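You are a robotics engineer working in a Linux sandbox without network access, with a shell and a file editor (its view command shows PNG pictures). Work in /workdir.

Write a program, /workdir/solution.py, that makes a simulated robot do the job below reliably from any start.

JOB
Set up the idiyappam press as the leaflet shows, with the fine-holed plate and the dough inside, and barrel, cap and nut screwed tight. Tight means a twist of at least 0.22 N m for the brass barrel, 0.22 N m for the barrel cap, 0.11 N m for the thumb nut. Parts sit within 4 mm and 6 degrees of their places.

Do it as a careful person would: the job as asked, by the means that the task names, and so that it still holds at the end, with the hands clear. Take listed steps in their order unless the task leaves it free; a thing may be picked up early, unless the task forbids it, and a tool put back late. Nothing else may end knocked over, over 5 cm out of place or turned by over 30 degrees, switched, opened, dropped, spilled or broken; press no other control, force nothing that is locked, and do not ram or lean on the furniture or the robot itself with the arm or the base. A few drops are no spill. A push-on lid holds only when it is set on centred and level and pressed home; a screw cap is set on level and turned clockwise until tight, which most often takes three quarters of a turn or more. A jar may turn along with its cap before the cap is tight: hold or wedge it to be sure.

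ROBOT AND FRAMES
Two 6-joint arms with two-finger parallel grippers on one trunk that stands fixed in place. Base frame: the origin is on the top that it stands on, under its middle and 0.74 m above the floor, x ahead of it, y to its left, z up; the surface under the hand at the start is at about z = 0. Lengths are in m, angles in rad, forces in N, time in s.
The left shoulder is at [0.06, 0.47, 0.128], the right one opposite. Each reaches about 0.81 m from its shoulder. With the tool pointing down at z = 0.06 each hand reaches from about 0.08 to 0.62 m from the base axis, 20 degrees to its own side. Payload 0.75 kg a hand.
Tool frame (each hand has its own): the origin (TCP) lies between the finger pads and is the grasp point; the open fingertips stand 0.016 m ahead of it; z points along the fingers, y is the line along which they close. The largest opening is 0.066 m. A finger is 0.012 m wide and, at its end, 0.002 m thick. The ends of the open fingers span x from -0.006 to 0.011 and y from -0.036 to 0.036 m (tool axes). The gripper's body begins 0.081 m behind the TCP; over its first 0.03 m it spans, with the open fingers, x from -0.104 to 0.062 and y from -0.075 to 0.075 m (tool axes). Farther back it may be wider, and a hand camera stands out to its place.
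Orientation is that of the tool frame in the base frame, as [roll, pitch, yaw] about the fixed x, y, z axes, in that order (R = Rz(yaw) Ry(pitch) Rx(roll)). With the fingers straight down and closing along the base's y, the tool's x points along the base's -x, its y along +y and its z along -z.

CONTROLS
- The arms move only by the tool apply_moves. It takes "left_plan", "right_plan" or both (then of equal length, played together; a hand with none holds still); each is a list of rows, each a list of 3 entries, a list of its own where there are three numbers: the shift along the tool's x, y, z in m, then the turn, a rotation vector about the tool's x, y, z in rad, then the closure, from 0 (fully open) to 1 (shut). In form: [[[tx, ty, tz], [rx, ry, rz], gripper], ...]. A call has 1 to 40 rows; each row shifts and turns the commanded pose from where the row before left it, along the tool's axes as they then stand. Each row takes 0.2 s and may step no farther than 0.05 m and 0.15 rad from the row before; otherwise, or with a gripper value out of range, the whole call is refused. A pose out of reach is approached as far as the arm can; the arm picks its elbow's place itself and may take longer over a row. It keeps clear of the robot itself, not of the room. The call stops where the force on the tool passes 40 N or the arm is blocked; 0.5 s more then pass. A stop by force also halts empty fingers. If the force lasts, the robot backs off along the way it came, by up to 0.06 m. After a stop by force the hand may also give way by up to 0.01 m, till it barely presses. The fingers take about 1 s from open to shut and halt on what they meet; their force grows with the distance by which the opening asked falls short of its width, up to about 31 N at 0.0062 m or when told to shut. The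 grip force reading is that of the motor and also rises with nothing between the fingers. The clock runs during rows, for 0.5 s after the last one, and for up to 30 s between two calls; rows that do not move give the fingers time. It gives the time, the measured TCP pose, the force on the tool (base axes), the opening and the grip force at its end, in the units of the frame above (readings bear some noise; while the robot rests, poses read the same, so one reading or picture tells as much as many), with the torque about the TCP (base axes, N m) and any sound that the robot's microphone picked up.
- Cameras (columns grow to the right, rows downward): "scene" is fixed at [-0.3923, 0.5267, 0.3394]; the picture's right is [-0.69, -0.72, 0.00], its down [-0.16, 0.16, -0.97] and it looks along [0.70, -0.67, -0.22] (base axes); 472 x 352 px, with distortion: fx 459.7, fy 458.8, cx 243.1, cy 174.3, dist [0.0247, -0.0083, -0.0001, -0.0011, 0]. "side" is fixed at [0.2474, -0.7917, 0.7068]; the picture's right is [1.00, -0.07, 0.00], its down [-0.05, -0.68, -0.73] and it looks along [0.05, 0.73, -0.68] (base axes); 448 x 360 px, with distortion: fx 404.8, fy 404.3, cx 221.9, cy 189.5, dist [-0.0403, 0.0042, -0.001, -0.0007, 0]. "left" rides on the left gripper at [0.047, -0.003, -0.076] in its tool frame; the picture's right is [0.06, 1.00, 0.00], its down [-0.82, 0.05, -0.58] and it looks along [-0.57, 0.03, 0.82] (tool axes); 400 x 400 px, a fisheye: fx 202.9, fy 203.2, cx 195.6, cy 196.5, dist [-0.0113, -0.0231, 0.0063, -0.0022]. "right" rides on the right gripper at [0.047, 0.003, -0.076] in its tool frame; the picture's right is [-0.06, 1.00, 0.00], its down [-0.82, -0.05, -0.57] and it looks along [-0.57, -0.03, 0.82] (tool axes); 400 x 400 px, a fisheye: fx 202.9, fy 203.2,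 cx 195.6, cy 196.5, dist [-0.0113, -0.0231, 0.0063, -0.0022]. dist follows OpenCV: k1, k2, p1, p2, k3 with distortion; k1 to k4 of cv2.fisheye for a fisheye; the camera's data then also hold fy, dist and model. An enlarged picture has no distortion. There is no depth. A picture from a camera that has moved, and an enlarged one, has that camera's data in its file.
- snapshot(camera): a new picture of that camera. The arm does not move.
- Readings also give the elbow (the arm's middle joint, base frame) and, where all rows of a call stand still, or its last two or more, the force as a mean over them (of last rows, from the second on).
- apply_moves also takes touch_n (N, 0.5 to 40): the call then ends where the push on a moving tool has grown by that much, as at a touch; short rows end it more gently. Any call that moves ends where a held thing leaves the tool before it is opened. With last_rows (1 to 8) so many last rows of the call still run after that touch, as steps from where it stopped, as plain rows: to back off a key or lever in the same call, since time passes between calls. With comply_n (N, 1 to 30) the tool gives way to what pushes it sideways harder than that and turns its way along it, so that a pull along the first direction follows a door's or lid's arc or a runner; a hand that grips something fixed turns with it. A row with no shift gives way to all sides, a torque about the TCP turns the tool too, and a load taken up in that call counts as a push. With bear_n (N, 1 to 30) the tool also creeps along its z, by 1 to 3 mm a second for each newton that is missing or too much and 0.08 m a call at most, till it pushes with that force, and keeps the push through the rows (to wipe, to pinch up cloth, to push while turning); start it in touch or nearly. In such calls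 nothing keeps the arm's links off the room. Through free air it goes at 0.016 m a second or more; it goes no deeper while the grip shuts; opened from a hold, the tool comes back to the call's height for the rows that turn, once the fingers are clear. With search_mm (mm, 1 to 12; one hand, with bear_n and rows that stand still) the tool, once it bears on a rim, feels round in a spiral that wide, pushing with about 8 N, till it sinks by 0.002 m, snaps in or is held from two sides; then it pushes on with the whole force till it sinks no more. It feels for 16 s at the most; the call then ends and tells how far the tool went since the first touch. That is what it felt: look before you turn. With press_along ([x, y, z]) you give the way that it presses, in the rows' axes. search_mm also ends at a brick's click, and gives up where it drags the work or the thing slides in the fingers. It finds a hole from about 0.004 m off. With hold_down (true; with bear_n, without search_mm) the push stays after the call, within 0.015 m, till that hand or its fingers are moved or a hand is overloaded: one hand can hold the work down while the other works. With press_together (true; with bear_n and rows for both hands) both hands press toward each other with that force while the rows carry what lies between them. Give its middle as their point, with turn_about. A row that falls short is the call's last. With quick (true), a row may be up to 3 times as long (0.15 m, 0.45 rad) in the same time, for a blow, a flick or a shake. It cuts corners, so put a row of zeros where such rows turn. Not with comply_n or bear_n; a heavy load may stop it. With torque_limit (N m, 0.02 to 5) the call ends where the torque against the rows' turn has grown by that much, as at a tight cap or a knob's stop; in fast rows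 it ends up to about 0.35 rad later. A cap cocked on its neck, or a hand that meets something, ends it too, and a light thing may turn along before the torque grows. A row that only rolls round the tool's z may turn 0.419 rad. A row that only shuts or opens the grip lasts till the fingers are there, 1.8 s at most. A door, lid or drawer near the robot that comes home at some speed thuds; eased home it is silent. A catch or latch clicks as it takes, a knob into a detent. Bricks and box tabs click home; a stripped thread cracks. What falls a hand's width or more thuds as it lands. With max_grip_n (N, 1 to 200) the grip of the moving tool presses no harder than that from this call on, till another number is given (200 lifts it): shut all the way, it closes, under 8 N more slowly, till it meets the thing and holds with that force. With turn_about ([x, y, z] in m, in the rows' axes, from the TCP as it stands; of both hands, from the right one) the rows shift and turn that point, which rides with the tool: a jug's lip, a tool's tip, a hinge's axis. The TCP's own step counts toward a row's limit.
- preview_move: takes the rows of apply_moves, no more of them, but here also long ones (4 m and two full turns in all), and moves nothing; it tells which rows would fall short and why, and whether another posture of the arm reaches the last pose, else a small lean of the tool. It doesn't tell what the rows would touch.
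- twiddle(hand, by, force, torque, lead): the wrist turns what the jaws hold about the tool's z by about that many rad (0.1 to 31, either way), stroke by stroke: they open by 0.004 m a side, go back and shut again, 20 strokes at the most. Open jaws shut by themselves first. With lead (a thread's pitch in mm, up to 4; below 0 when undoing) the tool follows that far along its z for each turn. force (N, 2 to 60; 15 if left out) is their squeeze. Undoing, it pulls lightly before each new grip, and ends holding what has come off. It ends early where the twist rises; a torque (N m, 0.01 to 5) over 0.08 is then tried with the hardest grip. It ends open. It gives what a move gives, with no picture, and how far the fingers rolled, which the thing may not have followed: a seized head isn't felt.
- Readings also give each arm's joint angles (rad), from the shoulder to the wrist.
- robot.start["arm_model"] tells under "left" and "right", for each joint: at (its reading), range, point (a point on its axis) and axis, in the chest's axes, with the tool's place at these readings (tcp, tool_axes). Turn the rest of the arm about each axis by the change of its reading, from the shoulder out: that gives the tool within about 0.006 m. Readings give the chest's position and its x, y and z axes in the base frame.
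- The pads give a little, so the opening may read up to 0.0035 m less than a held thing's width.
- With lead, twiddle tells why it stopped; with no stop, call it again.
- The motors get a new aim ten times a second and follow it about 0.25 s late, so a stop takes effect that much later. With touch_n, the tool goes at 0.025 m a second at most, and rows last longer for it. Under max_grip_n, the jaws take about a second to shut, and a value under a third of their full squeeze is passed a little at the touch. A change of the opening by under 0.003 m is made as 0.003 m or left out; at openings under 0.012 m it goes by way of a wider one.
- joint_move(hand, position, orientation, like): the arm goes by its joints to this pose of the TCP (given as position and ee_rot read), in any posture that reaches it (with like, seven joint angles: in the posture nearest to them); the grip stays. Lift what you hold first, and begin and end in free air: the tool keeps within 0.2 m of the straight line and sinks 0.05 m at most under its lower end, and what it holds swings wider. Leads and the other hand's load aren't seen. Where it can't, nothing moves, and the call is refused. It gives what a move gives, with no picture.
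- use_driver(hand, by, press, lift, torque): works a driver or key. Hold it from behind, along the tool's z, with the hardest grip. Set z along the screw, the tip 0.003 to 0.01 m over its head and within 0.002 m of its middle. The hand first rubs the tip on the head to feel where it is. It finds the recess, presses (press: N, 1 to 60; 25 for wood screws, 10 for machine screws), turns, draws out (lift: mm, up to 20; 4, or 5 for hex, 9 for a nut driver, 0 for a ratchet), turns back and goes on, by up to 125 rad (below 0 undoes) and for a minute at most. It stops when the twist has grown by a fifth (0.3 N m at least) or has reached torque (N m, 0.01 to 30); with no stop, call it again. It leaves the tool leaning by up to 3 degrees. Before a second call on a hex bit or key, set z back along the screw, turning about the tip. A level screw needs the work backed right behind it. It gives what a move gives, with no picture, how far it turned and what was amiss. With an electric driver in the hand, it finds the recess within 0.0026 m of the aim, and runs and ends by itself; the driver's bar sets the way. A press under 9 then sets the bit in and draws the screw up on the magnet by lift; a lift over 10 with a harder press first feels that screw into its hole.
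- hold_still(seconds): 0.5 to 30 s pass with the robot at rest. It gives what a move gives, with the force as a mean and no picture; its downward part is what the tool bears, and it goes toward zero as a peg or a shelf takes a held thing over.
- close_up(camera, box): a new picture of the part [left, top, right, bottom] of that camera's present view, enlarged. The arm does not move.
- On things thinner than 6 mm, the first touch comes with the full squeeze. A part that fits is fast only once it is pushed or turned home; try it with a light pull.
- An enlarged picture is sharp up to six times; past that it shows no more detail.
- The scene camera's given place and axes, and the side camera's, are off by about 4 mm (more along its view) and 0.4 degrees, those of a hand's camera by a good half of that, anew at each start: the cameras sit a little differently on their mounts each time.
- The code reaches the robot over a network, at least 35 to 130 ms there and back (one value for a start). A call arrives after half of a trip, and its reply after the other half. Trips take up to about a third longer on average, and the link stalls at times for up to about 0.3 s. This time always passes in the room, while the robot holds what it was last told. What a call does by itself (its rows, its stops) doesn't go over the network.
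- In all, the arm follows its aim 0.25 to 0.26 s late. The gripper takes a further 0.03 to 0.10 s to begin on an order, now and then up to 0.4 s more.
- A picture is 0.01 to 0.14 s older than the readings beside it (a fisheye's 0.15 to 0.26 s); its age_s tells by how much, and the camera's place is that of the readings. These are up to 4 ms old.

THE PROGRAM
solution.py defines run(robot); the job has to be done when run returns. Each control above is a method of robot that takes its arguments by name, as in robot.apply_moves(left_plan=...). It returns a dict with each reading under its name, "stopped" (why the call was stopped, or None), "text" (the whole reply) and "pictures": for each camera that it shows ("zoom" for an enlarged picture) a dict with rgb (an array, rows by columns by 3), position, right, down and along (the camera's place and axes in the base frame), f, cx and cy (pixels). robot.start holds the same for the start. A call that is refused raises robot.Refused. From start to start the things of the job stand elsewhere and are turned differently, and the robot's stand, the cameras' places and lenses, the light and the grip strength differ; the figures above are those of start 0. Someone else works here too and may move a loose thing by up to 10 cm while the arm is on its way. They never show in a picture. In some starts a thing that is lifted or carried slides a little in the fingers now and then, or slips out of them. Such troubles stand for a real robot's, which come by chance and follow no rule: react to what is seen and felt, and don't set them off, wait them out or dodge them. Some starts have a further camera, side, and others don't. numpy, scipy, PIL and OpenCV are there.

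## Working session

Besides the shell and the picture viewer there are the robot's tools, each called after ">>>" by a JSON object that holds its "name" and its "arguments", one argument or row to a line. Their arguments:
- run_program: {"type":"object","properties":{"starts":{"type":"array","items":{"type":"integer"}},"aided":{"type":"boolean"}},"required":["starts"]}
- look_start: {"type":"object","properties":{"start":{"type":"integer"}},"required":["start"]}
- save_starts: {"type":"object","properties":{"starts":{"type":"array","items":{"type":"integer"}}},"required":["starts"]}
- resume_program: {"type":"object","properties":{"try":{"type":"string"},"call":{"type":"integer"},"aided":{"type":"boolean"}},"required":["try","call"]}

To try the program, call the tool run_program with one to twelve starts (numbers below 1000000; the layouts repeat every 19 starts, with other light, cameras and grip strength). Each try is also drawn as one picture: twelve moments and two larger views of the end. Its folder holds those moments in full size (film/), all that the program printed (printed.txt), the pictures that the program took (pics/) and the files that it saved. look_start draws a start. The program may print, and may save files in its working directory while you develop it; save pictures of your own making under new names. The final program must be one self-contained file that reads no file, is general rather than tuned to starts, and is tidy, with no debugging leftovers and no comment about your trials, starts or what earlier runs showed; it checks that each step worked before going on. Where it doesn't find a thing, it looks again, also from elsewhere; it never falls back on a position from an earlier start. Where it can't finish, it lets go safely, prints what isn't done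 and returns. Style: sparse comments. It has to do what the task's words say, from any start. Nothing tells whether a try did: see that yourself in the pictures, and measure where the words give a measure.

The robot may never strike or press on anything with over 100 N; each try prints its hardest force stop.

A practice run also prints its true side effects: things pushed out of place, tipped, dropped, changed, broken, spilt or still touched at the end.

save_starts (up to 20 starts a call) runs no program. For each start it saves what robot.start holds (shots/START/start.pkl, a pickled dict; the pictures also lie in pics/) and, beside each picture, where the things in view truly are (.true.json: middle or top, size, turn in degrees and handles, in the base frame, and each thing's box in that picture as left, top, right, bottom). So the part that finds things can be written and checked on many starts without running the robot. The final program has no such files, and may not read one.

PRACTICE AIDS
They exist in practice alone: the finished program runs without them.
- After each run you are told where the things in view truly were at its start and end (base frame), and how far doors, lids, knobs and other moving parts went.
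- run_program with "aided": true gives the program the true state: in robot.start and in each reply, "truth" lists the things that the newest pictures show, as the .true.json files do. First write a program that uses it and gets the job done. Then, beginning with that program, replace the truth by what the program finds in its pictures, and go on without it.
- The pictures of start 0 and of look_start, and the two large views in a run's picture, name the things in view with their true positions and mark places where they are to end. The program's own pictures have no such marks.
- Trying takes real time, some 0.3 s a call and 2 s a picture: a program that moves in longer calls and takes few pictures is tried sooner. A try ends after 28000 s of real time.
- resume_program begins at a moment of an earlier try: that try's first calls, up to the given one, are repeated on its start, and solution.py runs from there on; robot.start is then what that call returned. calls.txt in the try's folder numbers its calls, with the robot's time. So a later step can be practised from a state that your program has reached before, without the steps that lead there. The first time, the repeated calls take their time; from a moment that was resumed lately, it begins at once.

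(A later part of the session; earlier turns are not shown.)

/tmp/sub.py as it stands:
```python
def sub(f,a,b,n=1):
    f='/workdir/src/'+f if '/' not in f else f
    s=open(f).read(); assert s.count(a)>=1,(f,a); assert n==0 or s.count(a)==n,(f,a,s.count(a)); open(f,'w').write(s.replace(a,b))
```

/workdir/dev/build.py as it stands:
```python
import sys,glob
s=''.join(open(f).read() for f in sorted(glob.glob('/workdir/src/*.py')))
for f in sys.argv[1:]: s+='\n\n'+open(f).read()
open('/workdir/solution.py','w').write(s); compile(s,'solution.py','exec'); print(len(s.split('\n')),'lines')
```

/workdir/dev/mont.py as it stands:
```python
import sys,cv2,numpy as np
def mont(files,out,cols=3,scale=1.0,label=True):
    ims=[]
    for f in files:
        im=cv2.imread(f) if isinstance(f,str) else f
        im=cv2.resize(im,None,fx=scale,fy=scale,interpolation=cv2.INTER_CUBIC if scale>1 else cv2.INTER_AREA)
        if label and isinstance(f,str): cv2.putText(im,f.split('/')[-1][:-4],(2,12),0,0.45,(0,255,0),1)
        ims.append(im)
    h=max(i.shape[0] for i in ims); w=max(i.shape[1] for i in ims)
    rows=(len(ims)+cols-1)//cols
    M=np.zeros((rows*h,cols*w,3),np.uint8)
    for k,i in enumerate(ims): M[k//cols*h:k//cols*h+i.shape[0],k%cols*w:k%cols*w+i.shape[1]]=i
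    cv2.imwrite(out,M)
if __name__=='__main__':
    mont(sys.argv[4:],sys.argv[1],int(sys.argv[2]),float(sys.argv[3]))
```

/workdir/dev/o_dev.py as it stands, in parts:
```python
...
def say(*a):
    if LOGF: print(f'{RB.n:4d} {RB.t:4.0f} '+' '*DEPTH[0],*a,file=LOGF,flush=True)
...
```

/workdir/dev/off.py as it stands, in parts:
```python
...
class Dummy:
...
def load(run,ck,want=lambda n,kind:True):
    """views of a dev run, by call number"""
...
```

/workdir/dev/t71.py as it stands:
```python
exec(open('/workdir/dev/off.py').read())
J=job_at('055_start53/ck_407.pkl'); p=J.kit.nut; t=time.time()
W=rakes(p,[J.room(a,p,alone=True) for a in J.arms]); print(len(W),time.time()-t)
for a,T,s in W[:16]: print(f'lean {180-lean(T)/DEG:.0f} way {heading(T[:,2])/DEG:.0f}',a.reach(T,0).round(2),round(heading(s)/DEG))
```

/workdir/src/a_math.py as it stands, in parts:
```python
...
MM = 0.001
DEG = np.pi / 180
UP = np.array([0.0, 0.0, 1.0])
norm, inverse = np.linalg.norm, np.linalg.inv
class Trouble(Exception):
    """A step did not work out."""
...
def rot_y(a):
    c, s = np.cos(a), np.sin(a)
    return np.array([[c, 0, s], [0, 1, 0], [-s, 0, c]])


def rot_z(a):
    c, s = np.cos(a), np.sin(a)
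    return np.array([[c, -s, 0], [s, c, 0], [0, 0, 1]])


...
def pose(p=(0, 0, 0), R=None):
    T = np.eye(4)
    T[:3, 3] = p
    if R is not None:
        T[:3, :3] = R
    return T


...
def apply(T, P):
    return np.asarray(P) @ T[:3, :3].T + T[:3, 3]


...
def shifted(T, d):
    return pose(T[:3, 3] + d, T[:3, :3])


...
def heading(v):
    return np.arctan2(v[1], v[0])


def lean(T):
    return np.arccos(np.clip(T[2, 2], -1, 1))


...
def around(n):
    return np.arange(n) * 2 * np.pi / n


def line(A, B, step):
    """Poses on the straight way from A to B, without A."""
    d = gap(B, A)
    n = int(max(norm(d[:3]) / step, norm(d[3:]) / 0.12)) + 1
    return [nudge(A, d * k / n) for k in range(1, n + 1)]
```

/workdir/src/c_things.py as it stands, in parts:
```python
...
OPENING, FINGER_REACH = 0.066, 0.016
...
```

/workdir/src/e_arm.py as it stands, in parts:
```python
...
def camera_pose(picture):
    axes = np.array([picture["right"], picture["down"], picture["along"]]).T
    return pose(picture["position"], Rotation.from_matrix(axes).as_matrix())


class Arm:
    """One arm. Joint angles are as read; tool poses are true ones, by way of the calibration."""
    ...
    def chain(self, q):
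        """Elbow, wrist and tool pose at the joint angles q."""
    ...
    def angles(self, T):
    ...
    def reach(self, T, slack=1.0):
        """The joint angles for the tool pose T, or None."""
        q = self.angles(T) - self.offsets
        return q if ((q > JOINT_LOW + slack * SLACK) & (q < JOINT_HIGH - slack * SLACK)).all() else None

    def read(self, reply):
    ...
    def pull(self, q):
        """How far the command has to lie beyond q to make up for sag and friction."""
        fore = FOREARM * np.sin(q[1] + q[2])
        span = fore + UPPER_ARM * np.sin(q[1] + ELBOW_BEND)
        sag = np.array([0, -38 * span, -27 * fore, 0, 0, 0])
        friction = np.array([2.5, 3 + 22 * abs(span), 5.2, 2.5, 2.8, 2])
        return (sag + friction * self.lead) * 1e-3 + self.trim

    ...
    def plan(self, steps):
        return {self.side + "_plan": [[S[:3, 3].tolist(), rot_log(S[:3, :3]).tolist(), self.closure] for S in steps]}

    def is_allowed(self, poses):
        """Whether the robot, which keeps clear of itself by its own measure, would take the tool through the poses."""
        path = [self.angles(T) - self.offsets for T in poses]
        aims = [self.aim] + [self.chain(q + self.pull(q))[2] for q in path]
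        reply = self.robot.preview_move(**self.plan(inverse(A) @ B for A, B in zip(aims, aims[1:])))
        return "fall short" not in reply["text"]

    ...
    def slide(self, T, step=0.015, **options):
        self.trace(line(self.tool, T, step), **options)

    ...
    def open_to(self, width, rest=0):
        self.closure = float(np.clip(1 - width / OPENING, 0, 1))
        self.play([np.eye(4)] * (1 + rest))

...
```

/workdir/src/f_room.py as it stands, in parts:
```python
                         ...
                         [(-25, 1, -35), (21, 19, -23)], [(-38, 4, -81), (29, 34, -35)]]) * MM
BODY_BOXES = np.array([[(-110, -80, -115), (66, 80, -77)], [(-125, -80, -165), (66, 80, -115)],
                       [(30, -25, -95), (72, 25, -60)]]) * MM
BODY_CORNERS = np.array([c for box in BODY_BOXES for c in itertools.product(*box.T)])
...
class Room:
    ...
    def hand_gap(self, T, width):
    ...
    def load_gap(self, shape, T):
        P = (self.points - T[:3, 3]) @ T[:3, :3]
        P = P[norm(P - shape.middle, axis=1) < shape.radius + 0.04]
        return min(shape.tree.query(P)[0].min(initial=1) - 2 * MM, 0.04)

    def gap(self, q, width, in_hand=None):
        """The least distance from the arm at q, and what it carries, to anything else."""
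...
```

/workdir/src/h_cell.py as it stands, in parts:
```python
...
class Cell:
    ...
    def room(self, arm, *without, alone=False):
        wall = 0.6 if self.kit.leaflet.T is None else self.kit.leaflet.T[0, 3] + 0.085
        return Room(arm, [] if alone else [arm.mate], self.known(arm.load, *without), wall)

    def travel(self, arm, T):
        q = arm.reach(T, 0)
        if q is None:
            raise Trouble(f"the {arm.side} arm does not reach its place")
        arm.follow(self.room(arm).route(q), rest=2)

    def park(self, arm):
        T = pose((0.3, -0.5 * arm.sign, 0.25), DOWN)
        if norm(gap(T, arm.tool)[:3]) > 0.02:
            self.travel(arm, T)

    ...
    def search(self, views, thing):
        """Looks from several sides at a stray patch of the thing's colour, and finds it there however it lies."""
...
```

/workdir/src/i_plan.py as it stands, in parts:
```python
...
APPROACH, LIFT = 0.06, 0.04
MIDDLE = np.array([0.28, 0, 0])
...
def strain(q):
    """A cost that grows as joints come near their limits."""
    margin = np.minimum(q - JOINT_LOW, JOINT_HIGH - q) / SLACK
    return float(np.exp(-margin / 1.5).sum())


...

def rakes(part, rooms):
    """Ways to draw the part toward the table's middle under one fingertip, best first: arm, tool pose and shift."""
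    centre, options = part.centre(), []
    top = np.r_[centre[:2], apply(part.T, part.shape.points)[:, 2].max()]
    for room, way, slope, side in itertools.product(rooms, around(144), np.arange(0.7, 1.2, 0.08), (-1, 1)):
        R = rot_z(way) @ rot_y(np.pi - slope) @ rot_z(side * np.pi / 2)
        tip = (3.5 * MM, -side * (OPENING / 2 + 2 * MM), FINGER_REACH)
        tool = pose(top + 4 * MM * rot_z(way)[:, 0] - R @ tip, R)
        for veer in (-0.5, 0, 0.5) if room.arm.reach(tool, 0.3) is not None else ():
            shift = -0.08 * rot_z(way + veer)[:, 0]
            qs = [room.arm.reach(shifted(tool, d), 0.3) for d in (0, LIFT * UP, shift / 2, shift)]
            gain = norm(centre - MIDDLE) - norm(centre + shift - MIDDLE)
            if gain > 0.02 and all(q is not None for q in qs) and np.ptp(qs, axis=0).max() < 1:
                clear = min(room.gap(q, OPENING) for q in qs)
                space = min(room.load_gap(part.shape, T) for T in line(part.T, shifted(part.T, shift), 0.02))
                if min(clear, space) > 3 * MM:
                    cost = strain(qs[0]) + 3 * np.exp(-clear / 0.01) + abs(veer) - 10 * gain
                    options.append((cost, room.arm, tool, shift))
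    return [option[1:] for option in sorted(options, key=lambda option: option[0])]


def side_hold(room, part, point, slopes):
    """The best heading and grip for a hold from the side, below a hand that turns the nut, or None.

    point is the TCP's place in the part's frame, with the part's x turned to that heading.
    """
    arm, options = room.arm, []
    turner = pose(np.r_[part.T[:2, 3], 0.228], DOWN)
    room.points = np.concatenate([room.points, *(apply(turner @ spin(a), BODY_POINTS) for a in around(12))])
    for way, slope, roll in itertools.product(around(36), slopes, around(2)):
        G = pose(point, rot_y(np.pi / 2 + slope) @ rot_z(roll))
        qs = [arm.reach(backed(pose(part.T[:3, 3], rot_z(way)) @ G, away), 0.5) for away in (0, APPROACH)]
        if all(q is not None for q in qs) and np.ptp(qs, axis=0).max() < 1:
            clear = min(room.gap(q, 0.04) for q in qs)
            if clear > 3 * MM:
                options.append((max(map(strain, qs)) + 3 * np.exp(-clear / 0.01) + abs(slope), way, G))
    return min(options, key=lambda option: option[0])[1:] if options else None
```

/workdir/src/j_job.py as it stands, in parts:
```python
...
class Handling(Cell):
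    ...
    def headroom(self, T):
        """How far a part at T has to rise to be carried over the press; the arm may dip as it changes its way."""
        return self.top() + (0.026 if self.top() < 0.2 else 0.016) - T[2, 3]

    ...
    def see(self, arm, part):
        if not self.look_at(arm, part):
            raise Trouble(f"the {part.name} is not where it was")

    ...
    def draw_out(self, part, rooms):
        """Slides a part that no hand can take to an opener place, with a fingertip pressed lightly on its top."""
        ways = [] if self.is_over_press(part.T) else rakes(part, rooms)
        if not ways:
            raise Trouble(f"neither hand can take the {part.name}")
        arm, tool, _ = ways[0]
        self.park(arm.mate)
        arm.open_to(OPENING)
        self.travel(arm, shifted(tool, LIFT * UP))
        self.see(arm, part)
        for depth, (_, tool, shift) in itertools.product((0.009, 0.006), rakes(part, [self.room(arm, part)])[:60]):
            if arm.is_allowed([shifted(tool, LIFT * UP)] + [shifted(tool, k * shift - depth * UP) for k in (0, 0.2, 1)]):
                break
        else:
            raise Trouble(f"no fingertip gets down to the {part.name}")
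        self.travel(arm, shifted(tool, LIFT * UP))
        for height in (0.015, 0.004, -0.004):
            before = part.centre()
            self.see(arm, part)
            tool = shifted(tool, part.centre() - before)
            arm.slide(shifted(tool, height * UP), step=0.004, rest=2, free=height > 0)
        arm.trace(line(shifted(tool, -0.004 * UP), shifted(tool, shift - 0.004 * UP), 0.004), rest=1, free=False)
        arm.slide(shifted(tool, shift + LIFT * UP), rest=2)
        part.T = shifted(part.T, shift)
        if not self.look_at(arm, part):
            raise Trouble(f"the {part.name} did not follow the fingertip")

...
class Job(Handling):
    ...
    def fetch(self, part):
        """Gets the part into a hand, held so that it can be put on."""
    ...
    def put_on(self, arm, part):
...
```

```bash
cd /workdir && (OMP_NUM_THREADS=1 timeout 560 python3 dev/kin.py 0 1 2 3 4 5 6 7 8 9 > /tmp/a.txt 2>&1 & OMP_NUM_THREADS=1 timeout 560 python3 dev/kin.py 10 11 12 13 14 16 17 18 > /tmp/b.txt 2>&1; wait); cat /tmp/a.txt /tmp/b.txt | cut -c1-330
```

```text
0 moved 0 t530 n232 cpu8 fine: l15 v1.0 barr: l60 v1.0 doug: l30 v0.8 plun: r0 v1.0 cap: r0 v1.0 hand: r0 v1.0 nut: r0 v1.0 [plun 250 cam-1 sl-0.00 st0.0] turn-90 [hand 250 cam+1 sl-0.00 st0.0] turn9 handle -0
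1 moved 0 t578 n252 cpu25 fine: l0 v1.0 barr: l60 v1.0 doug: l0 v1.0 plun: l0 v1.0 cap: r0>(0.22,-0.04,0) l0 v1.0 hand: r0>(0.37,0.00,0) l0 v1.0 nut: r30 v1.0 [plun 120 cam-1 sl-0.00 st0.1] turn-80 [hand 110 cam+1 sl-0.00 st0.0] turn3 handle -0
2 moved 0 t532 n232 cpu8 fine: l15 v1.0 barr: r60 v1.0 doug: l30 v0.8 plun: r0 v1.0 cap: r0 v1.0 hand: r0 v1.0 nut: r0 v1.0 [plun 250 cam+1 sl0.08 st0.0] turn-90 [hand 250 cam+1 sl-0.00 st0.0] turn-3 handle -0
3 moved 16 t593 n262 cpu24 fine: l0 v1.0 barr: r45 v1.0 doug: l0 v1.0 plun: r30 v0.9 cap: r0>(0.34,0.00,0) l0 v1.0 hand: r0>(0.32,0.03,0) l0 v1.0 nut: r15 v1.0 [plun 130 cam-1 sl-0.00 st0.1] turn-80 [hand 120 cam+1 sl-0.00 st0.1] turn20 handle -0
4 moved 0 t564 n253 cpu21 fine: l0 v1.0 barr: l15 v0.8 doug: l0 v1.0 plun: r15 v1.0 cap: r15>(0.39,0.04,0) l0 v1.0 hand: r0>(0.37,0.00,0) l0 v0.8 nut: r30 v1.0 [plun 120 cam+1 sl0.08 st0.0] turn-90 [hand 120 cam+1 sl-0.00 st0.0] turn-11 handle 0
5 moved 0 t561 n251 cpu20 fine: l0 v1.0 barr: l105>(0.22,0.14,97) l60 v1.0 doug: l15 v1.0 plun: r15 v1.0 cap: r15>(0.31,-0.02,0) l0 v1.0 hand: r0 v1.0 nut: r15 v1.0 [plun 130 cam-1 sl-0.00 st0.1] turn-80 [hand 120 cam+1 sl-0.00 st0.1] turn6 handle 0
6 moved 0 t542 n232 cpu7 fine: l15 v1.0 barr: l60 v1.0 doug: l30 v0.8 plun: r0 v1.0 cap: r0 v1.0 hand: r0 v1.0 nut: r0 v1.0 [plun 240 cam-1 sl-0.00 st0.0] turn90 [hand 240 cam+1 sl-0.00 st0.0] turn-27 handle 0
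7 moved 21 t573 n251 cpu18 fine: l15 v1.0 barr: l60 v1.0 doug: l15 v1.0 plun: r0 v1.0 cap: r15>(0.27,-0.19,0) r0 v1.0 hand: r0 v1.0 nut: r15 v1.0 [plun 230 cam-1 sl-0.00 st0.0] turn80 [hand 240 cam+1 sl-0.00 st0.0] turn-23 handle 0
8 moved 28 t602 n269 cpu33 fine: l0 v1.0 barr: l105>(0.27,0.17,97) l60 v1.0 doug: l0 v1.0 plun: r15 v1.0 cap: l15>(0.36,0.12,0) l0 v1.0 hand: r30>(0.43,0.04,0) l0 v0.9 nut: r15 v0.5 [plun 120 cam-1 sl-0.00 st0.0] turn-90 [hand 120 cam+1 sl-0.00 st0.0] turn-18 handle 0
9 moved 21 t594 n263 cpu21 fine: l0 v1.0 barr: r60 v1.0 doug: l0 v1.0 plun: r15 v1.0 cap: r0>(0.30,-0.03,0) l0 v1.0 hand: r0>(0.30,0.00,0) l0 v1.0 nut: r30 v1.0 [plun 130 cam-1 sl-0.00 st0.0] turn-80 [hand 120 cam+1 sl-0.00 st0.0] turn16 handle 0
10 moved 0 t581 n246 cpu21 fine: l15 v1.0 barr: l120>(0.16,0.20,97) l60 v0.9 doug: l30 v0.8 plun: r30 v1.0 cap: r30>(0.17,-0.24,0) r0 v1.0 hand: r0 v1.0 nut: r0 v1.0 [plun 240 cam-1 sl-0.00 st0.1] turn80 [hand 250 cam+1 sl-0.00 st0.0] turn8 handle 0
11 moved 0 t592 n260 cpu24 fine: l0 v1.0 barr: l105>(0.22,0.18,97) l60 v1.0 doug: l0 v1.0 plun: r15 v1.0 cap: r15>(0.35,0.04,0) l0 v1.0 hand: r0>(0.34,0.00,0) l0 v1.0 nut: r15 v1.0 [plun 130 cam-1 sl-0.00 st0.0] turn-80 [hand 120 cam+1 sl-0.00 st0.0] turn17 handle 0
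12 moved 0 t546 n235 cpu9 fine: l15 v0.6 barr: l60 v1.0 doug: l30 v0.8 plun: r0 v1.0 cap: r0 v1.0 hand: r0 v1.0 nut: r15 v1.0 [plun 250 cam-1 sl-0.00 st0.1] turn90 [hand 250 cam+1 sl-0.00 st0.0] turn-21 handle 0
13 moved 0 t539 n232 cpu7 fine: l0 v1.0 barr: l60 v0.9 doug: l15 v1.0 plun: r0 v1.0 cap: r0 v1.0 hand: r0 v0.8 nut: r0 v1.0 [plun 240 cam-1 sl-0.00 st0.0] turn90 [hand 240 cam+1 sl-0.00 st0.0] turn14 handle 0
14 moved 31 t590 n261 cpu23 fine: l0 v1.0 barr: l60 v0.8 doug: l0 v1.0 plun: r15 v1.0 cap: r30>(0.41,0.07,0) l0 v1.0 hand: r15>(0.41,0.03,0) l0 v0.2 nut: r30 v1.0 [plun 120 cam-1 sl-0.00 st0.0] turn-80 [hand 110 cam+1 sl-0.00 st0.0] turn16 handle 0
16 moved 16 t580 n247 cpu13 fine: l15 v1.0 barr: l60 v1.0 doug: l30 v0.9 plun: r0 v1.0 cap: r0 v1.0 hand: r30>(0.23,-0.17,0) r0 v1.0 nut: r0 v1.0 [plun 250 cam-1 sl-0.00 st0.0] turn-90 [hand 250 cam+1 sl-0.00 st0.0] turn7 handle 0
17 moved 0 t597 n253 cpu23 fine: l0 v1.0 barr: l60 v1.0 doug: l0 v1.0 plun: r30 v0.9 cap: r0>(0.26,-0.06,0) l0 v1.0 hand: r0>(0.27,-0.05,0) l0 v1.0 nut: r30 v1.0 [plun 110 cam-1 sl-0.00 st0.1] turn-80 [hand 100 cam+1 sl-0.00 st0.0] turn24 handle 0
18 moved 75 t608 n265 cpu31 fine: l0>(0.24,0.01,0) r0 v1.0 barr: l105>(0.25,0.09,97) r60 v1.0 doug: l30 v0.9 plun: r15 v1.0 cap: r0 v1.0 hand: r0 v1.0 nut: r0 v1.0 [plun 260 cam-1 sl-0.00 st0.1] turn-90 [hand 260 cam+1 sl-0.00 st0.0] turn15 handle 0
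```

```bash
cd /workdir && head -8 runs/056_start53/log.txt | cut -c1-200; python3 - <<'E'
import pickle,re
L=pickle.load(open('/workdir/runs/056_start53/log.pkl','rb'))
A=[l.strip() for l in open('/workdir/runs/056_start53/log.txt') if 'allowed' in l]
P=[r['text'] for n,k,r in L if n=='preview_move']
for a,t in list(zip(A,P))[60:100]: print(a[24:100],'|',re.findall(r'row (\d): (.{22}).*?short by ([\d.]+)',t))
print(P[60])
E
```

```text
 407  618  hop none
 407  618  draw_out nut (.,.)
 410  640   fit nut q0.71 d [-0.7 -4.1  0.7  0.  -0.3  0.1] at [  -1.8 -356.3    0.7] L0.3 err [ 3.5 -0.3 -0.1]
 411  640   allowed False lean 63 way -145 z 49 [ 1.22  0.17  2.56  0.54  1.45 -1.34] shift 34.999999999999964
 412  640   allowed False lean 63 way -147 z 49 [ 1.2   0.16  2.58  0.56  1.44 -1.33] shift 32.49999999999999
 413  640   allowed False lean 63 way -143 z 49 [ 1.25  0.17  2.55  0.53  1.46 -1.34] shift 37.49999999999998
 414  640   allowed False lean 58 way -145 z 48 [ 1.25  0.09  2.59  0.54  1.41 -1.3 ] shift 34.999999999999964
 415  640   allowed False lean 68 way -145 z 49 [ 1.2   0.24  2.53  0.54  1.49 -1.37] shift 35.0
 lean 63 way -145 z 52 [ 1.22  0.15  2.56  0.54  1.46 -1.33] shift 34.999999 | [('2', 'the arm would meet the', '0.043')]
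 lean 63 way -147 z 52 [ 1.2   0.15  2.58  0.56  1.45 -1.33] shift 32.499999 | [('2', 'the arm would meet the', '0.04')]
 lean 63 way -143 z 52 [ 1.25  0.16  2.55  0.53  1.47 -1.33] shift 37.499999 | [('2', 'the arm would meet the', '0.041')]
 lean 58 way -145 z 51 [ 1.25  0.08  2.59  0.54  1.42 -1.29] shift 34.999999 | [('1', 'the arm would meet the', '0.003')]
 lean 68 way -145 z 52 [ 1.2   0.23  2.53  0.54  1.5  -1.36] shift 35.0 | [('2', 'the arm would meet the', '0.04')]
 lean 68 way -147 z 52 [ 1.17  0.22  2.55  0.56  1.49 -1.36] shift 32.499999 | [('2', 'the arm would meet the', '0.045')]
 lean 58 way -147 z 51 [ 1.23  0.07  2.6   0.56  1.41 -1.29] shift 32.499999 | [('1', 'the arm would meet the', '0.003')]
 lean 68 way -143 z 52 [ 1.23  0.24  2.52  0.53  1.51 -1.36] shift 37.499999 | [('2', 'the arm would meet the', '0.044')]
 lean 68 way -150 z 52 [ 1.14  0.22  2.57  0.57  1.48 -1.36] shift 30.000000 | [('1', 'the arm would meet the', '0.001')]
 lean 63 way -140 z 52 [ 1.28  0.17  2.53  0.51  1.48 -1.33] shift 39.999999 | [('2', 'the arm would meet the', '0.043')]
 lean 68 way -140 z 52 [ 1.26  0.24  2.5   0.51  1.52 -1.37] shift 39.999999 | [('1', 'the arm would meet the', '0.001')]
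 lean 58 way -143 z 51 [ 1.28  0.09  2.57  0.53  1.43 -1.29] shift 37.499999 | [('2', 'the arm would meet the', '0.044')]
 lean 63 way -150 z 52 [ 1.17  0.14  2.59  0.57  1.44 -1.33] shift 29.999999 | [('2', 'the arm would meet the', '0.043')]
 lean 58 way -150 z 51 [ 1.2   0.06  2.62  0.57  1.4  -1.28] shift 30.000000 | [('1', 'the arm would meet the', '0.004')]
 lean 54 way -145 z 51 [ 1.29  0.    2.61  0.54  1.38 -1.24] shift 35.0 | [('1', 'the arm would meet the', '0.003')]
 lean 54 way -148 z 51 [ 1.26 -0.01  2.63  0.56  1.37 -1.24] shift 32.499999 | [('1', 'the arm would meet the', '0.003')]
 lean 68 way -138 z 52 [ 1.28  0.25  2.49  0.5   1.53 -1.37] shift 42.5 | [('1', 'the arm would meet the', '0.001')]
 lean 68 way -152 z 52 [ 1.12  0.21  2.58  0.58  1.47 -1.36] shift 27.500000 | [('1', 'the arm would meet the', '0.001')]
 lean 63 way -138 z 52 [ 1.31  0.18  2.52  0.5   1.49 -1.34] shift 42.5 | [('1', 'the arm would meet the', '0.002')]
 lean 63 way -152 z 52 [ 1.14  0.13  2.61  0.59  1.43 -1.32] shift 27.500000 | [('1', 'the arm would meet the', '0.002')]
 lean 58 way -140 z 51 [ 1.3   0.1   2.56  0.51  1.44 -1.3 ] shift 39.999999 | [('1', 'the arm would meet the', '0.003')]
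 lean 58 way -152 z 51 [ 1.17  0.05  2.63  0.59  1.39 -1.28] shift 27.500000 | [('1', 'the arm would meet the', '0.003')]
 lean 63 way -147 z 52 [ 1.2   0.15  2.58  0.56  1.45 -1.33] shift 61.147889 | [('2', 'the arm would meet the', '0.04')]
 lean 63 way -145 z 52 [ 1.22  0.15  2.56  0.54  1.46 -1.33] shift 63.647889 | [('2', 'the arm would meet the', '0.043')]
 lean 54 way -150 z 51 [ 1.24 -0.02  2.64  0.57  1.36 -1.23] shift 29.999999 | [('1', 'the arm would meet the', '0.004')]
 lean 63 way -143 z 52 [ 1.25  0.16  2.55  0.53  1.47 -1.33] shift 66.147889 | [('2', 'the arm would meet the', '0.041')]
 lean 68 way -147 z 52 [ 1.17  0.22  2.55  0.56  1.49 -1.36] shift 61.147889 | [('2', 'the arm would meet the', '0.045')]
 lean 68 way -150 z 52 [ 1.14  0.22  2.57  0.57  1.48 -1.36] shift 58.647889 | [('1', 'the arm would meet the', '0.001')]
 lean 58 way -145 z 51 [ 1.25  0.08  2.59  0.54  1.42 -1.29] shift 63.647889 | [('1', 'the arm would meet the', '0.003')]
 lean 68 way -140 z 52 [1.23 0.24 2.52 0.49 1.52 1.76] shift 39.999999999999 | [('1', 'the arm would meet the', '0.009')]
 lean 68 way -145 z 52 [ 1.2   0.23  2.53  0.54  1.5  -1.36] shift 63.647889 | [('2', 'the arm would meet the', '0.04')]
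 lean 58 way -147 z 51 [ 1.23  0.07  2.6   0.56  1.41 -1.29] shift 61.147889 | [('1', 'the arm would meet the', '0.003')]
 lean 68 way -138 z 52 [1.26 0.25 2.5  0.48 1.53 1.76] shift 42.5 | [('1', 'the arm would meet the', '0.009')]
 lean 68 way -143 z 52 [ 1.23  0.24  2.52  0.53  1.51 -1.36] shift 66.147889 | [('2', 'the arm would meet the', '0.044')]
 lean 54 way -143 z 51 [ 1.31  0.01  2.6   0.53  1.38 -1.25] shift 37.499999 | [('2', 'the arm would meet the', '0.042')]
 lean 68 way -143 z 52 [1.2  0.23 2.53 0.51 1.51 1.77] shift 37.499999999999 | [('1', 'the arm would meet the', '0.009')]
 lean 63 way -143 z 52 [1.23 0.15 2.56 0.51 1.47 1.8 ] shift 37.499999999999 | [('1', 'the arm would meet the', '0.01')]
 lean 63 way -140 z 52 [1.25 0.16 2.55 0.49 1.48 1.8 ] shift 39.999999999999 | [('1', 'the arm would meet the', '0.01')]
 lean 63 way -150 z 52 [ 1.17  0.14  2.59  0.57  1.44 -1.33] shift 58.647889 | [('2', 'the arm would meet the', '0.043')]
 lean 63 way -140 z 52 [ 1.28  0.17  2.53  0.51  1.48 -1.33] shift 68.647889 | [('2', 'the arm would meet the', '0.043')]
right hand would fall short: row 2, 3, 4 (row 2: the arm would meet the robot's body; short by 0.043 m and 0.0 rad; another posture of the arm reaches the last pose)
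```

```bash
cd /workdir && cat > dev/o_t.py <<'E'
RESUME='/workdir/runs/055_start53/ck_407.pkl'
def go(J):
    import re
    K=J.kit; arm=J.arms[1]; part=K.nut; part.T=pose((-0.0018,-0.3563,0)); top=part.T[:3,3]+[0,0,0.019]
    J.park(arm.mate); print('offsets',arm.offsets.round(3))
    def tool_of(ln,way,roll):
        R=rot_z(way)@rot_y(np.pi-ln)@rot_z(roll); side=np.sign(np.sin(roll))
        return pose(top+4*MM*rot_z(way)[:,0]-R@(3.5*MM,-side*(OPENING/2+2*MM),FINGER_REACH),R)
    for rolls in ((75,90,105,120,135),(255,270,285,300,315)):
        J.travel(arm,shifted(tool_of(55*DEG,210*DEG,rolls[1]*DEG),np.array([0.09,0.07,0.03])))
        for roll in rolls:
            out=[]
            for ln in (40,46,52,58,64,70):
                way=next(w for w in np.arange(240,170,-1.0) if arm.reach(tool_of(ln*DEG,w*DEG,roll*DEG),0.3) is not None); s=f'L{ln}w{way:.0f}:'
                for dw in (0,3,6):
                    T=tool_of(ln*DEG,(way-dw)*DEG,roll*DEG); back=-rot_z((way-dw)*DEG)[:,0]
                    poses=[shifted(T,0.08*back+0.02*UP),shifted(T,0.03*back+0.01*UP)]+[shifted(T,-d*MM*UP) for d in(-10,-5,0,3,6,9,12)]
                    path=[arm.angles(T)-arm.offsets for T in poses]; aims=[arm.aim]+[arm.chain(q+arm.pull(q))[2] for q in path]
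                    t=RB.preview_move(**arm.plan(inverse(A)@B for A,B in zip(aims,aims[1:])))['text']
                    m=re.search(r'fall short: row ([\d, ]+)',t); bad=[int(x) for x in re.findall(r'\d+',m.group(1))] if m else []
                    s+=' '+''.join('x' if i in bad else '.' for i in range(1,10))
                out.append(s+f' g{J.room(arm,part).hand_gap(T,OPENING)*1e3:.0f}')
            print('roll',roll); print('\n'.join(out))
E
python3 dev/build.py dev/o_dev.py dev/o_t.py
```

```text
2150 lines
```

>>> {"name": "resume_program", "arguments": {
  "try": "055_start53",
  "call": 407,
  "aided": true
}}

```text
start 53: the program ran to its end; ended at 645 s after 164 calls; force stops 0; side effects: none; picture: runs/057_start53/film.png
truly, at the start (base frame, m): press stand middle [0.186, -0.031, 0.036], turned 105.0 degrees; fine-holed plate middle [0.292, 0.232, 0.026], turned -105.0 degrees; dough roll middle [0.102, 0.309, 0.027], turned -110.0 degrees; brass plunger middle [0.185, -0.215, 0.053], turned 27.0 degrees; cross handle middle [0.258, -0.302, 0.008], turned 99.0 degrees; brass barrel middle [0.124, 0.122, 0.029], turned -6.0 degrees; barrel cap middle [0.08, -0.259, 0.012], turned -73.0 degrees; thumb nut middle [-0.005, -0.356, 0.01], turned 56.0 degrees; steel canister middle [0.54, 0.57, 0.068], turned -76.0 degrees; star plate middle [0.313, 0.309, 0.026], turned -105.0 degrees; leaflet middle [0.495, -0.085, 0.133], turned -92.0 degrees; plate rest middle [0.292, 0.232, 0.011], turned -105.0 degrees; slotted plate middle [0.272, 0.154, 0.026], turned -75.0 degrees; steel saucer middle [0.102, 0.309, 0.006], turned -110.0 degrees
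truly, at the end (base frame, m): press stand middle [0.186, -0.031, 0.036], turned 105.0 degrees; brass plunger middle [0.187, -0.03, 0.173], turned 59.0 degrees; cross handle middle [0.186, -0.03, 0.207], turned 150.0 degrees; brass barrel middle [0.186, -0.031, 0.1], turned -135.0 degrees; barrel cap middle [0.186, -0.031, 0.14], turned -43.0 degrees; thumb nut middle [-0.005, -0.356, 0.01], turned 56.0 degrees; star plate middle [0.313, 0.309, 0.026], turned -105.0 degrees; steel canister middle [0.54, 0.57, 0.068], turned -76.0 degrees; plate rest middle [0.292, 0.232, 0.011], turned -105.0 degrees; steel saucer middle [0.102, 0.309, 0.006], turned -110.0 degrees; slotted plate middle [0.272, 0.154, 0.026], turned -75.0 degrees
xx .xxxxxxxx g7
L64w226: .xxxxxxxx .xxxxxxxx .xxxxxxxx g6
L70w228: .xxxxxxxx .xxxxxxxx .xxxxxxxx g-5
roll 90
L40w198: xxxxxxxxx xxxxxxxxx xxxxxxxxx g1
L46w209: .xxxxxxxx .xxxxxxxx .xxxxxxxx g0
L52w216: .xxxxxxxx .xxxxxxxx .xxxxxxxx g9
L58w220: .xxxxxxxx .xxxxxxxx .xxxxxxxx g15
L64w223: .xxxxxxxx .xxxxxxxx .xxxxxxxx g15
L70w226: ..xxxxxxx .xxxxxxxx .xxxxxxxx g9
roll 105
L40w195: .xxxxxxxx .xxxxxxxx .xxxxxxxx g0
L46w206: ..xxxxxxx ..xxxxxxx .xxxxxxxx g4
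L52w213: ..xxxxxxx ..xxxxxxx ..xxxxxxx g8
L58w217: ..xx..... ..xxxx... ..xxxxxxx g7
L64w221: ...x..... ..xx..... ..xxx.... g-6
L70w223: ......... ......... ..x...... g-18
roll 120
L40w194: .xxxxxxxx .xxxxxxxx .xxxxxxxx g0
L46w204: ..xxxxxxx ..xxxxxxx .xxxxxxxx g1
L52w211: ..xxxxxxx ..xxxxxxx ..xxxxxxx g1
L58w215: ......... ..xxxxxxx ..xxxxxxx g-13
L64w219: ......... ......... ......... g-26
L70w221: ......... ......... ......... g-39
roll 135
L40w195: .xxxxxxxx .xxxxxxxx .xxxxxxxx g5
L46w204: ..xxxxxxx ..xxxxxxx ..xxxxxxx g0
L52w210: ..xxxxxxx ..xxxxxxx ..xxxxxxx g-12
L58w214: ......... ...xxxxxx ..xxxxxxx g-27
L64w217: ......... ......... ....xxxxx g-41
L70w219: ......... ......... ......... g-55
roll 255
L40w208: xxxxxxxxx xxxxxxxxx xxxxxxxxx g0
L46w217: .xxxxxxxx .xxxxxxxx xxxxxxxxx g1
L52w223: .xxxxxxxx .xxxxxxxx .xxxxxxxx g8
L58w226: .xxxxxxxx .xxxxxxxx .xxxxxxxx g7
L64w229: .xxxxxxxx .xxxxxxxx .xxxxxxxx g-6
L70w231: .xxxxxxxx .xxxxxxxx .xxxxxxxx g-18
roll 270
L40w202: .xxxxxxxx xxxxxxxxx xxxxxxxxx g0
L46w212: .xxxxxxxx .xxxxxxxx .xxxxxxxx g0
L52w219: .xxxxxxxx .xxxxxxxx .xxxxxxxx g5
L58w223: .xxxxxxxx .xxxxxxxx .xxxxxxxx g9
L64w226: .xxxxxxxx .xxxxxxxx .xxxxxxxx g9
L70w228: ..xxxxxxx ..xxxxxxx ..xxxxxxx g9
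roll 285
L40w197: .xxxxxxxx .xxxxxxxx .xxxxxxxx g0
L46w208: ..xxxxxxx ..xxxxxxx .xxxxxxxx g0
L52w215: ..xxxxxxx ..xxxxxxx ..xxxxxxx g0
L58w219: ..xxxxxxx ..xxxxxxx ..xxxxxxx g8
L64w223: ..xxxx... ..xxxxxxx ..xxxxxxx g6
L70w225: ..xx..... ..xxx.... ..xxxxxxx g-5
roll 300
L40w195: .xxxxxxxx .xxxxxxxx .xxxxxxxx g0
L46w205: ..xxxxxxx .xxxxxxxx .xxxxxxxx g0
L52w212: ..xxxxxxx ..xxxxxxx ..xxxxxxx g0
L58w217: ..xxxxxxx ..xxxxxxx ..xxxxxxx g4
L64w220: ...xxxxxx ..xxxxxxx ..xxxxxxx g-3
L70w222: ......... ...xxxxxx ..xxxxxxx g-15
Traceback (most recent call last):
  File "solution.py", line 2117, in run
    go(JOB)
    ~~^^^^^
  File "solution.py", line 2140, in go
    way=next(w for w in np.arange(240,170,-1.0) if arm.reach(tool_of(ln*DEG,w*DEG,roll*DEG),0.3) is not None); s=f'L{ln}w{way:.0f}:'
StopIteration
```

```bash
cd /workdir && head -3 runs/057_start53/printed.txt; ls runs/057_start53/film; python3 - <<'E'
import cv2,numpy as np
a=cv2.imread('/workdir/start0/pics/000_side.png'); print(a.shape)
f=sorted(__import__('glob').glob('/workdir/runs/057_start53/film/*'))
b=cv2.imread(f[-1]); print(b.shape)
E
```

```text
offsets [ 0.   -0.   -0.01  0.03 -0.01  0.03]
roll 75
L40w203: xxxxxxxxx xxxxxxxxx xxxxxxxxx g0
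00_617s.png
01_617s.png
02_617s.png
03_617s.png
04_617s.png
05_617s.png
06_645s.png
07_645s.png
08_645s.png
09_645s.png
10_645s.png
11_645s.png
(360, 448, 3)
(400, 640, 3)
```

View /workdir/runs/056_start53/film.png

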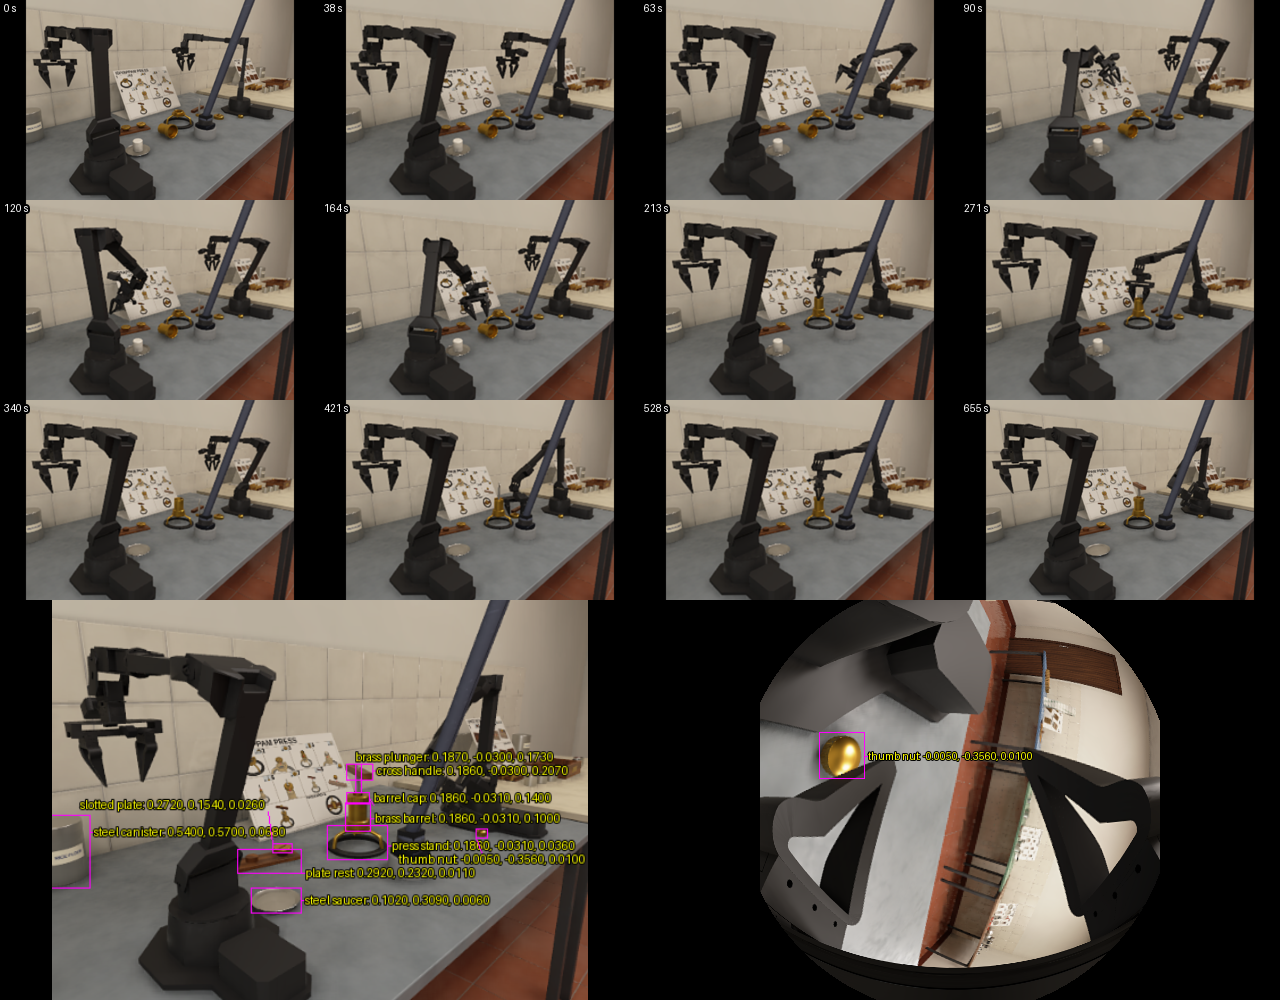

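```bash
cd /workdir && cat > dev/t72.py <<'E'
exec(open('/workdir/dev/off.py').read())
B=np.array([[(-28,-80,-115),(28,80,-77)],[(-110,-40,-115),(66,40,-77)],[(-125,-40,-165),(66,40,-115)],[(30,-25,-95),(72,25,-60)]])*MM
ims=[]
for s in (0,3,5,8,12,14):
    st=pickle.load(open(f'/workdir/shots/{s}/start.pkl','rb')); J=Job(Dummy(st))
    for cam in ('side','scene'):
        if cam not in st['pictures']: continue
        p=st['pictures'][cam]; T=camera_pose(p); Km=np.array([[p['f'],0,p['cx']],[0,p['fy'],p['cy']],[0,0,1]])
        pr=lambda P:cv2.projectPoints(apply(inverse(T),P),np.zeros(3),np.zeros(3),Km,np.array(p['dist']))[0][:,0]
        for a in J.arms:
            uv=pr(apply(a.tool,BODY_CORNERS)); c=uv.mean(0); r=int(np.ptp(uv,axis=0).max()*0.62)
            if (c<r*0.6).any() or (c>np.array(p['rgb'].shape[1::-1])-r*0.6).any(): continue
            k=320/(2*r); M=np.array([[k,0,160-k*c[0]],[0,k,160-k*c[1]]]); im=cv2.warpAffine(cv2.convertScaleAbs(p['rgb'][:,:,::-1],alpha=1.8),M,(320,320),flags=cv2.INTER_CUBIC)
            for b,col in zip(B,[(0,0,255),(0,255,0),(255,255,0),(255,0,255)]):
                C=np.array(list(itertools.product(*b.T))); u=(pr(apply(a.tool,C))@M[:,:2].T+M[:,2]).astype(int)
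                for i,j in itertools.combinations(range(8),2):
                    if bin(i^j).count('1')==1: cv2.line(im,tuple(map(int,u[i])),tuple(map(int,u[j])),col,1)
            ims.append(im)
print(len(ims)); mont(ims[:12],'/tmp/m.png',4)
E
python3 dev/t72.py
```

```text
17
```

View /tmp/m.png

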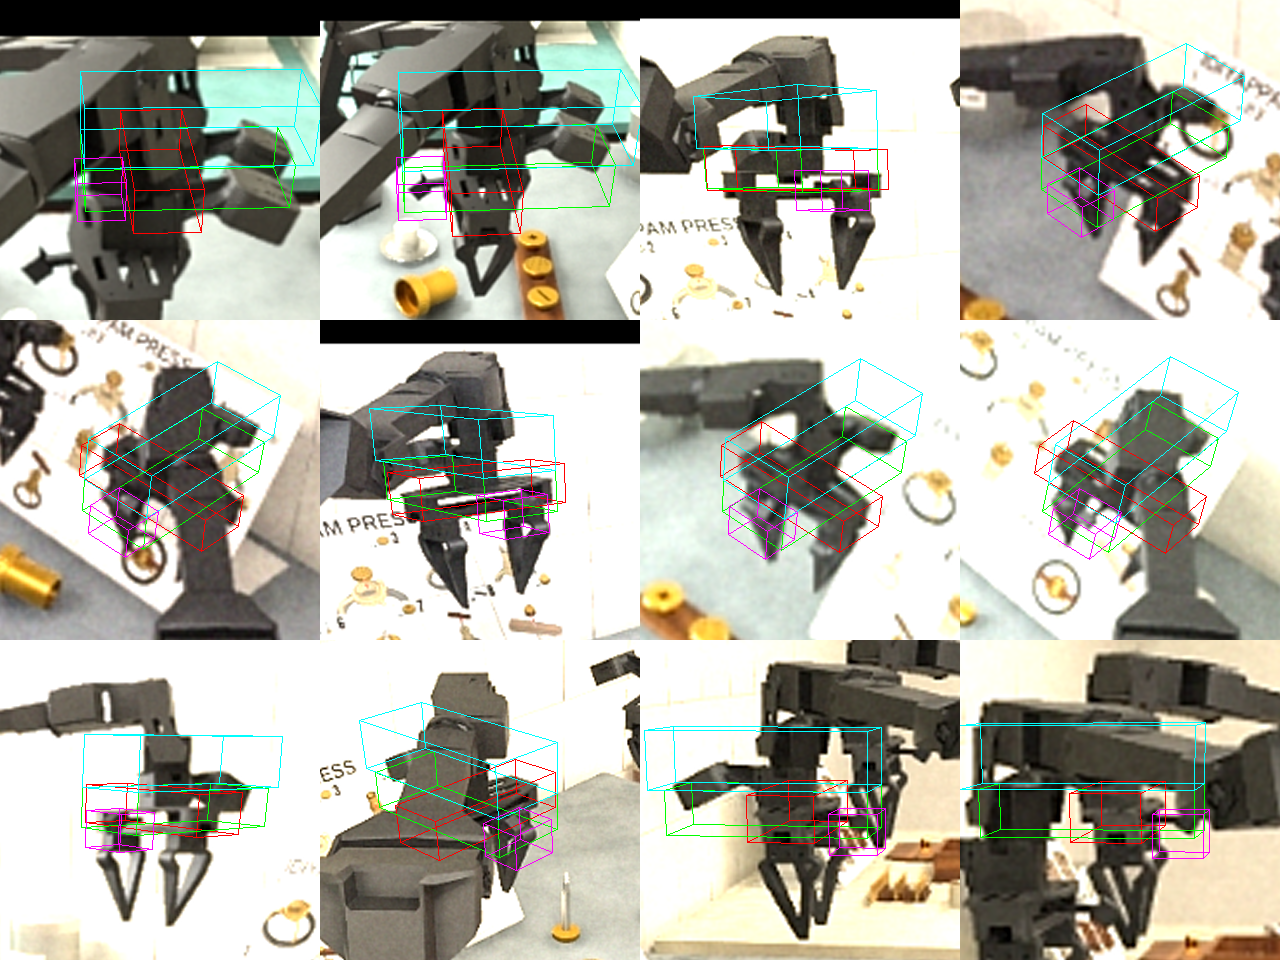

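```bash
cd /workdir && python3 - <<'E'
exec(open('/tmp/sub.py').read())
sub('f_room.py','''BODY_BOXES = np.array([[(-110, -80, -115), (66, 80, -77)], [(-125, -80, -165), (66, 80, -115)],
                       [(30, -25, -95), (72, 25, -60)]]) * MM''','''BODY_BOXES = np.array([[(-38, -80, -118), (38, 80, -77)], [(-110, -40, -115), (66, 40, -77)],
                       [(-125, -45, -165), (66, 45, -115)], [(30, -25, -95), (72, 25, -60)]]) * MM''')
s=open('/workdir/src/i_plan.py').read()
a=s.index('def rakes('); b=s.index('def side_hold')
open('/workdir/src/i_plan.py','w').write(s[:a]+'''def rakes(part, rooms):
    """Ways to draw the part toward the table's middle under one fingertip, best first: arm, tool pose and shift."""
    centre, options = part.centre(), []
    top = np.r_[centre[:2], apply(part.T, part.shape.points)[:, 2].max()]
    for way in around(144):
        shifts = [-0.08 * rot_z(way + veer)[:, 0] for veer in (0, -0.5, 0.5)]
        shifts = [shift for shift in shifts if norm(centre + shift - MIDDLE) < norm(centre - MIDDLE) - 0.03 and all(
            rooms[0].load_gap(part.shape, T) > 3 * MM for T in line(part.T, shifted(part.T, shift), 0.02))]
        for shift, room, slope, roll in itertools.product(shifts[:1], rooms, np.arange(0.7, 1.2, 0.06),
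                                                          np.array([-115, -90, -65, 65, 90, 115]) * DEG):
            R = rot_z(way) @ rot_y(np.pi - slope) @ rot_z(roll)
            tool = pose(top - R @ (3.5 * MM, -np.sign(roll) * (OPENING / 2 + 2 * MM), FINGER_REACH), R)
            qs = [room.arm.reach(shifted(tool, d), 0.3) for d in (0, shift / 2, shift, shift + LIFT * UP)]
            if all(q is not None for q in qs) and np.ptp(qs, axis=0).max() < 1:
                clear = min(room.gap(q, OPENING) for q in qs)
                if clear > 3 * MM:
                    options.append((strain(qs[0]) + 3 * np.exp(-clear / 0.01), room.arm, tool, shift))
    return [option[1:] for option in sorted(options, key=lambda option: option[0])]


'''+s[b:])
s=open('/workdir/src/j_job.py').read()
a=s.index('        arm, tool, _ = ways[0]'); b=s.index('        for height in (0.015, 0.004, -0.004):')
open('/workdir/src/j_job.py','w').write(s[:a]+'''        arm, tool, shift = ways[0]
        self.park(arm.mate)
        arm.open_to(OPENING)
        self.travel(arm, shifted(tool, shift + LIFT * UP))
        self.see(arm, part)
        for spare, (_, tool, shift) in itertools.product((0.1, 0.06, 0.03), rakes(part, [self.room(arm, part)])[:80]):
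            if arm.is_allowed([shifted(tool, k * shift + z * UP)
                               for k, z in ((1, LIFT), (0.4, 0.01), (-spare, 0.01), (-spare, -0.006), (0.4, -0.006))]):
                break
        else:
            raise Trouble(f"no fingertip gets down to the {part.name}")
        self.travel(arm, shifted(tool, shift + LIFT * UP))
        arm.slide(shifted(tool, 0.4 * shift + 0.012 * UP), rest=2)
'''+s[b:].replace('(0.015, 0.004, -0.004)','(0.009, 0.004, -0.004)'))
sub('j_job.py','0.026 if self.top() < 0.2 else 0.016','0.026 if self.top() < 0.2 else 0.014')
E
cat > dev/o_t.py <<'E'
def run(robot,_run=run):
    global RESUME
    RESUME='/workdir/runs/055_start53/ck_407.pkl' if abs(robot.start['time_s']-617)<15 else '/workdir/runs/055_start72/ck_419.pkl'
    _run(robot)
_al=Arm.is_allowed
def al(a,poses):
    r=_al(a,poses); T=poses[3]; say('allowed',r,f'lean {180-lean(T)/DEG:.0f} way {heading(T[:,2])/DEG:.0f} z {T[2,3]*1e3:.0f}',a.angles(T).round(2),'shift',round(heading(poses[0][:3,3]-T[:3,3])/DEG)); return r
Arm.is_allowed=al
def go(J):
    J.put_on(J.fetch(J.kit.nut),J.kit.nut); print('put on')
E
python3 dev/build.py dev/o_dev.py dev/o_t.py; python3 dev/t71.py
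```

```text
2138 lines
372 6.241142988204956
lean 64 way -145 [ 1.21  0.17  2.53  0.51  1.51 -1.35] 35
lean 64 way -147 [ 1.18  0.16  2.55  0.52  1.5  -1.35] 32
lean 61 way -147 [ 1.2   0.1   2.57  0.52  1.47 -1.32] 32
lean 61 way -145 [ 1.23  0.11  2.55  0.51  1.48 -1.33] 35
lean 64 way -143 [ 1.24  0.18  2.52  0.49  1.52 -1.36] 37
lean 64 way -150 [ 1.16  0.15  2.56  0.54  1.49 -1.35] 30
lean 61 way -143 [ 1.26  0.12  2.54  0.49  1.49 -1.33] 37
lean 57 way -147 [ 1.23  0.05  2.59  0.52  1.44 -1.29] 32
lean 57 way -145 [ 1.25  0.06  2.57  0.5   1.45 -1.3 ] 35
lean 61 way -150 [ 1.18  0.09  2.58  0.54  1.46 -1.32] 30
lean 64 way -140 [ 1.26  0.18  2.5   0.48  1.53 -1.36] 40
lean 61 way -145 [ 1.17  0.1   2.58  0.46  1.48 -1.8 ] 35
lean 61 way -143 [ 1.2   0.11  2.56  0.44  1.49 -1.8 ] 37
lean 61 way -147 [ 1.15  0.09  2.6   0.47  1.47 -1.79] 32
lean 57 way -152 [ 1.22  0.07  2.58  0.58  1.41 -0.83] 28
lean 57 way -155 [ 1.19  0.06  2.59  0.6   1.4  -0.83] 25
```

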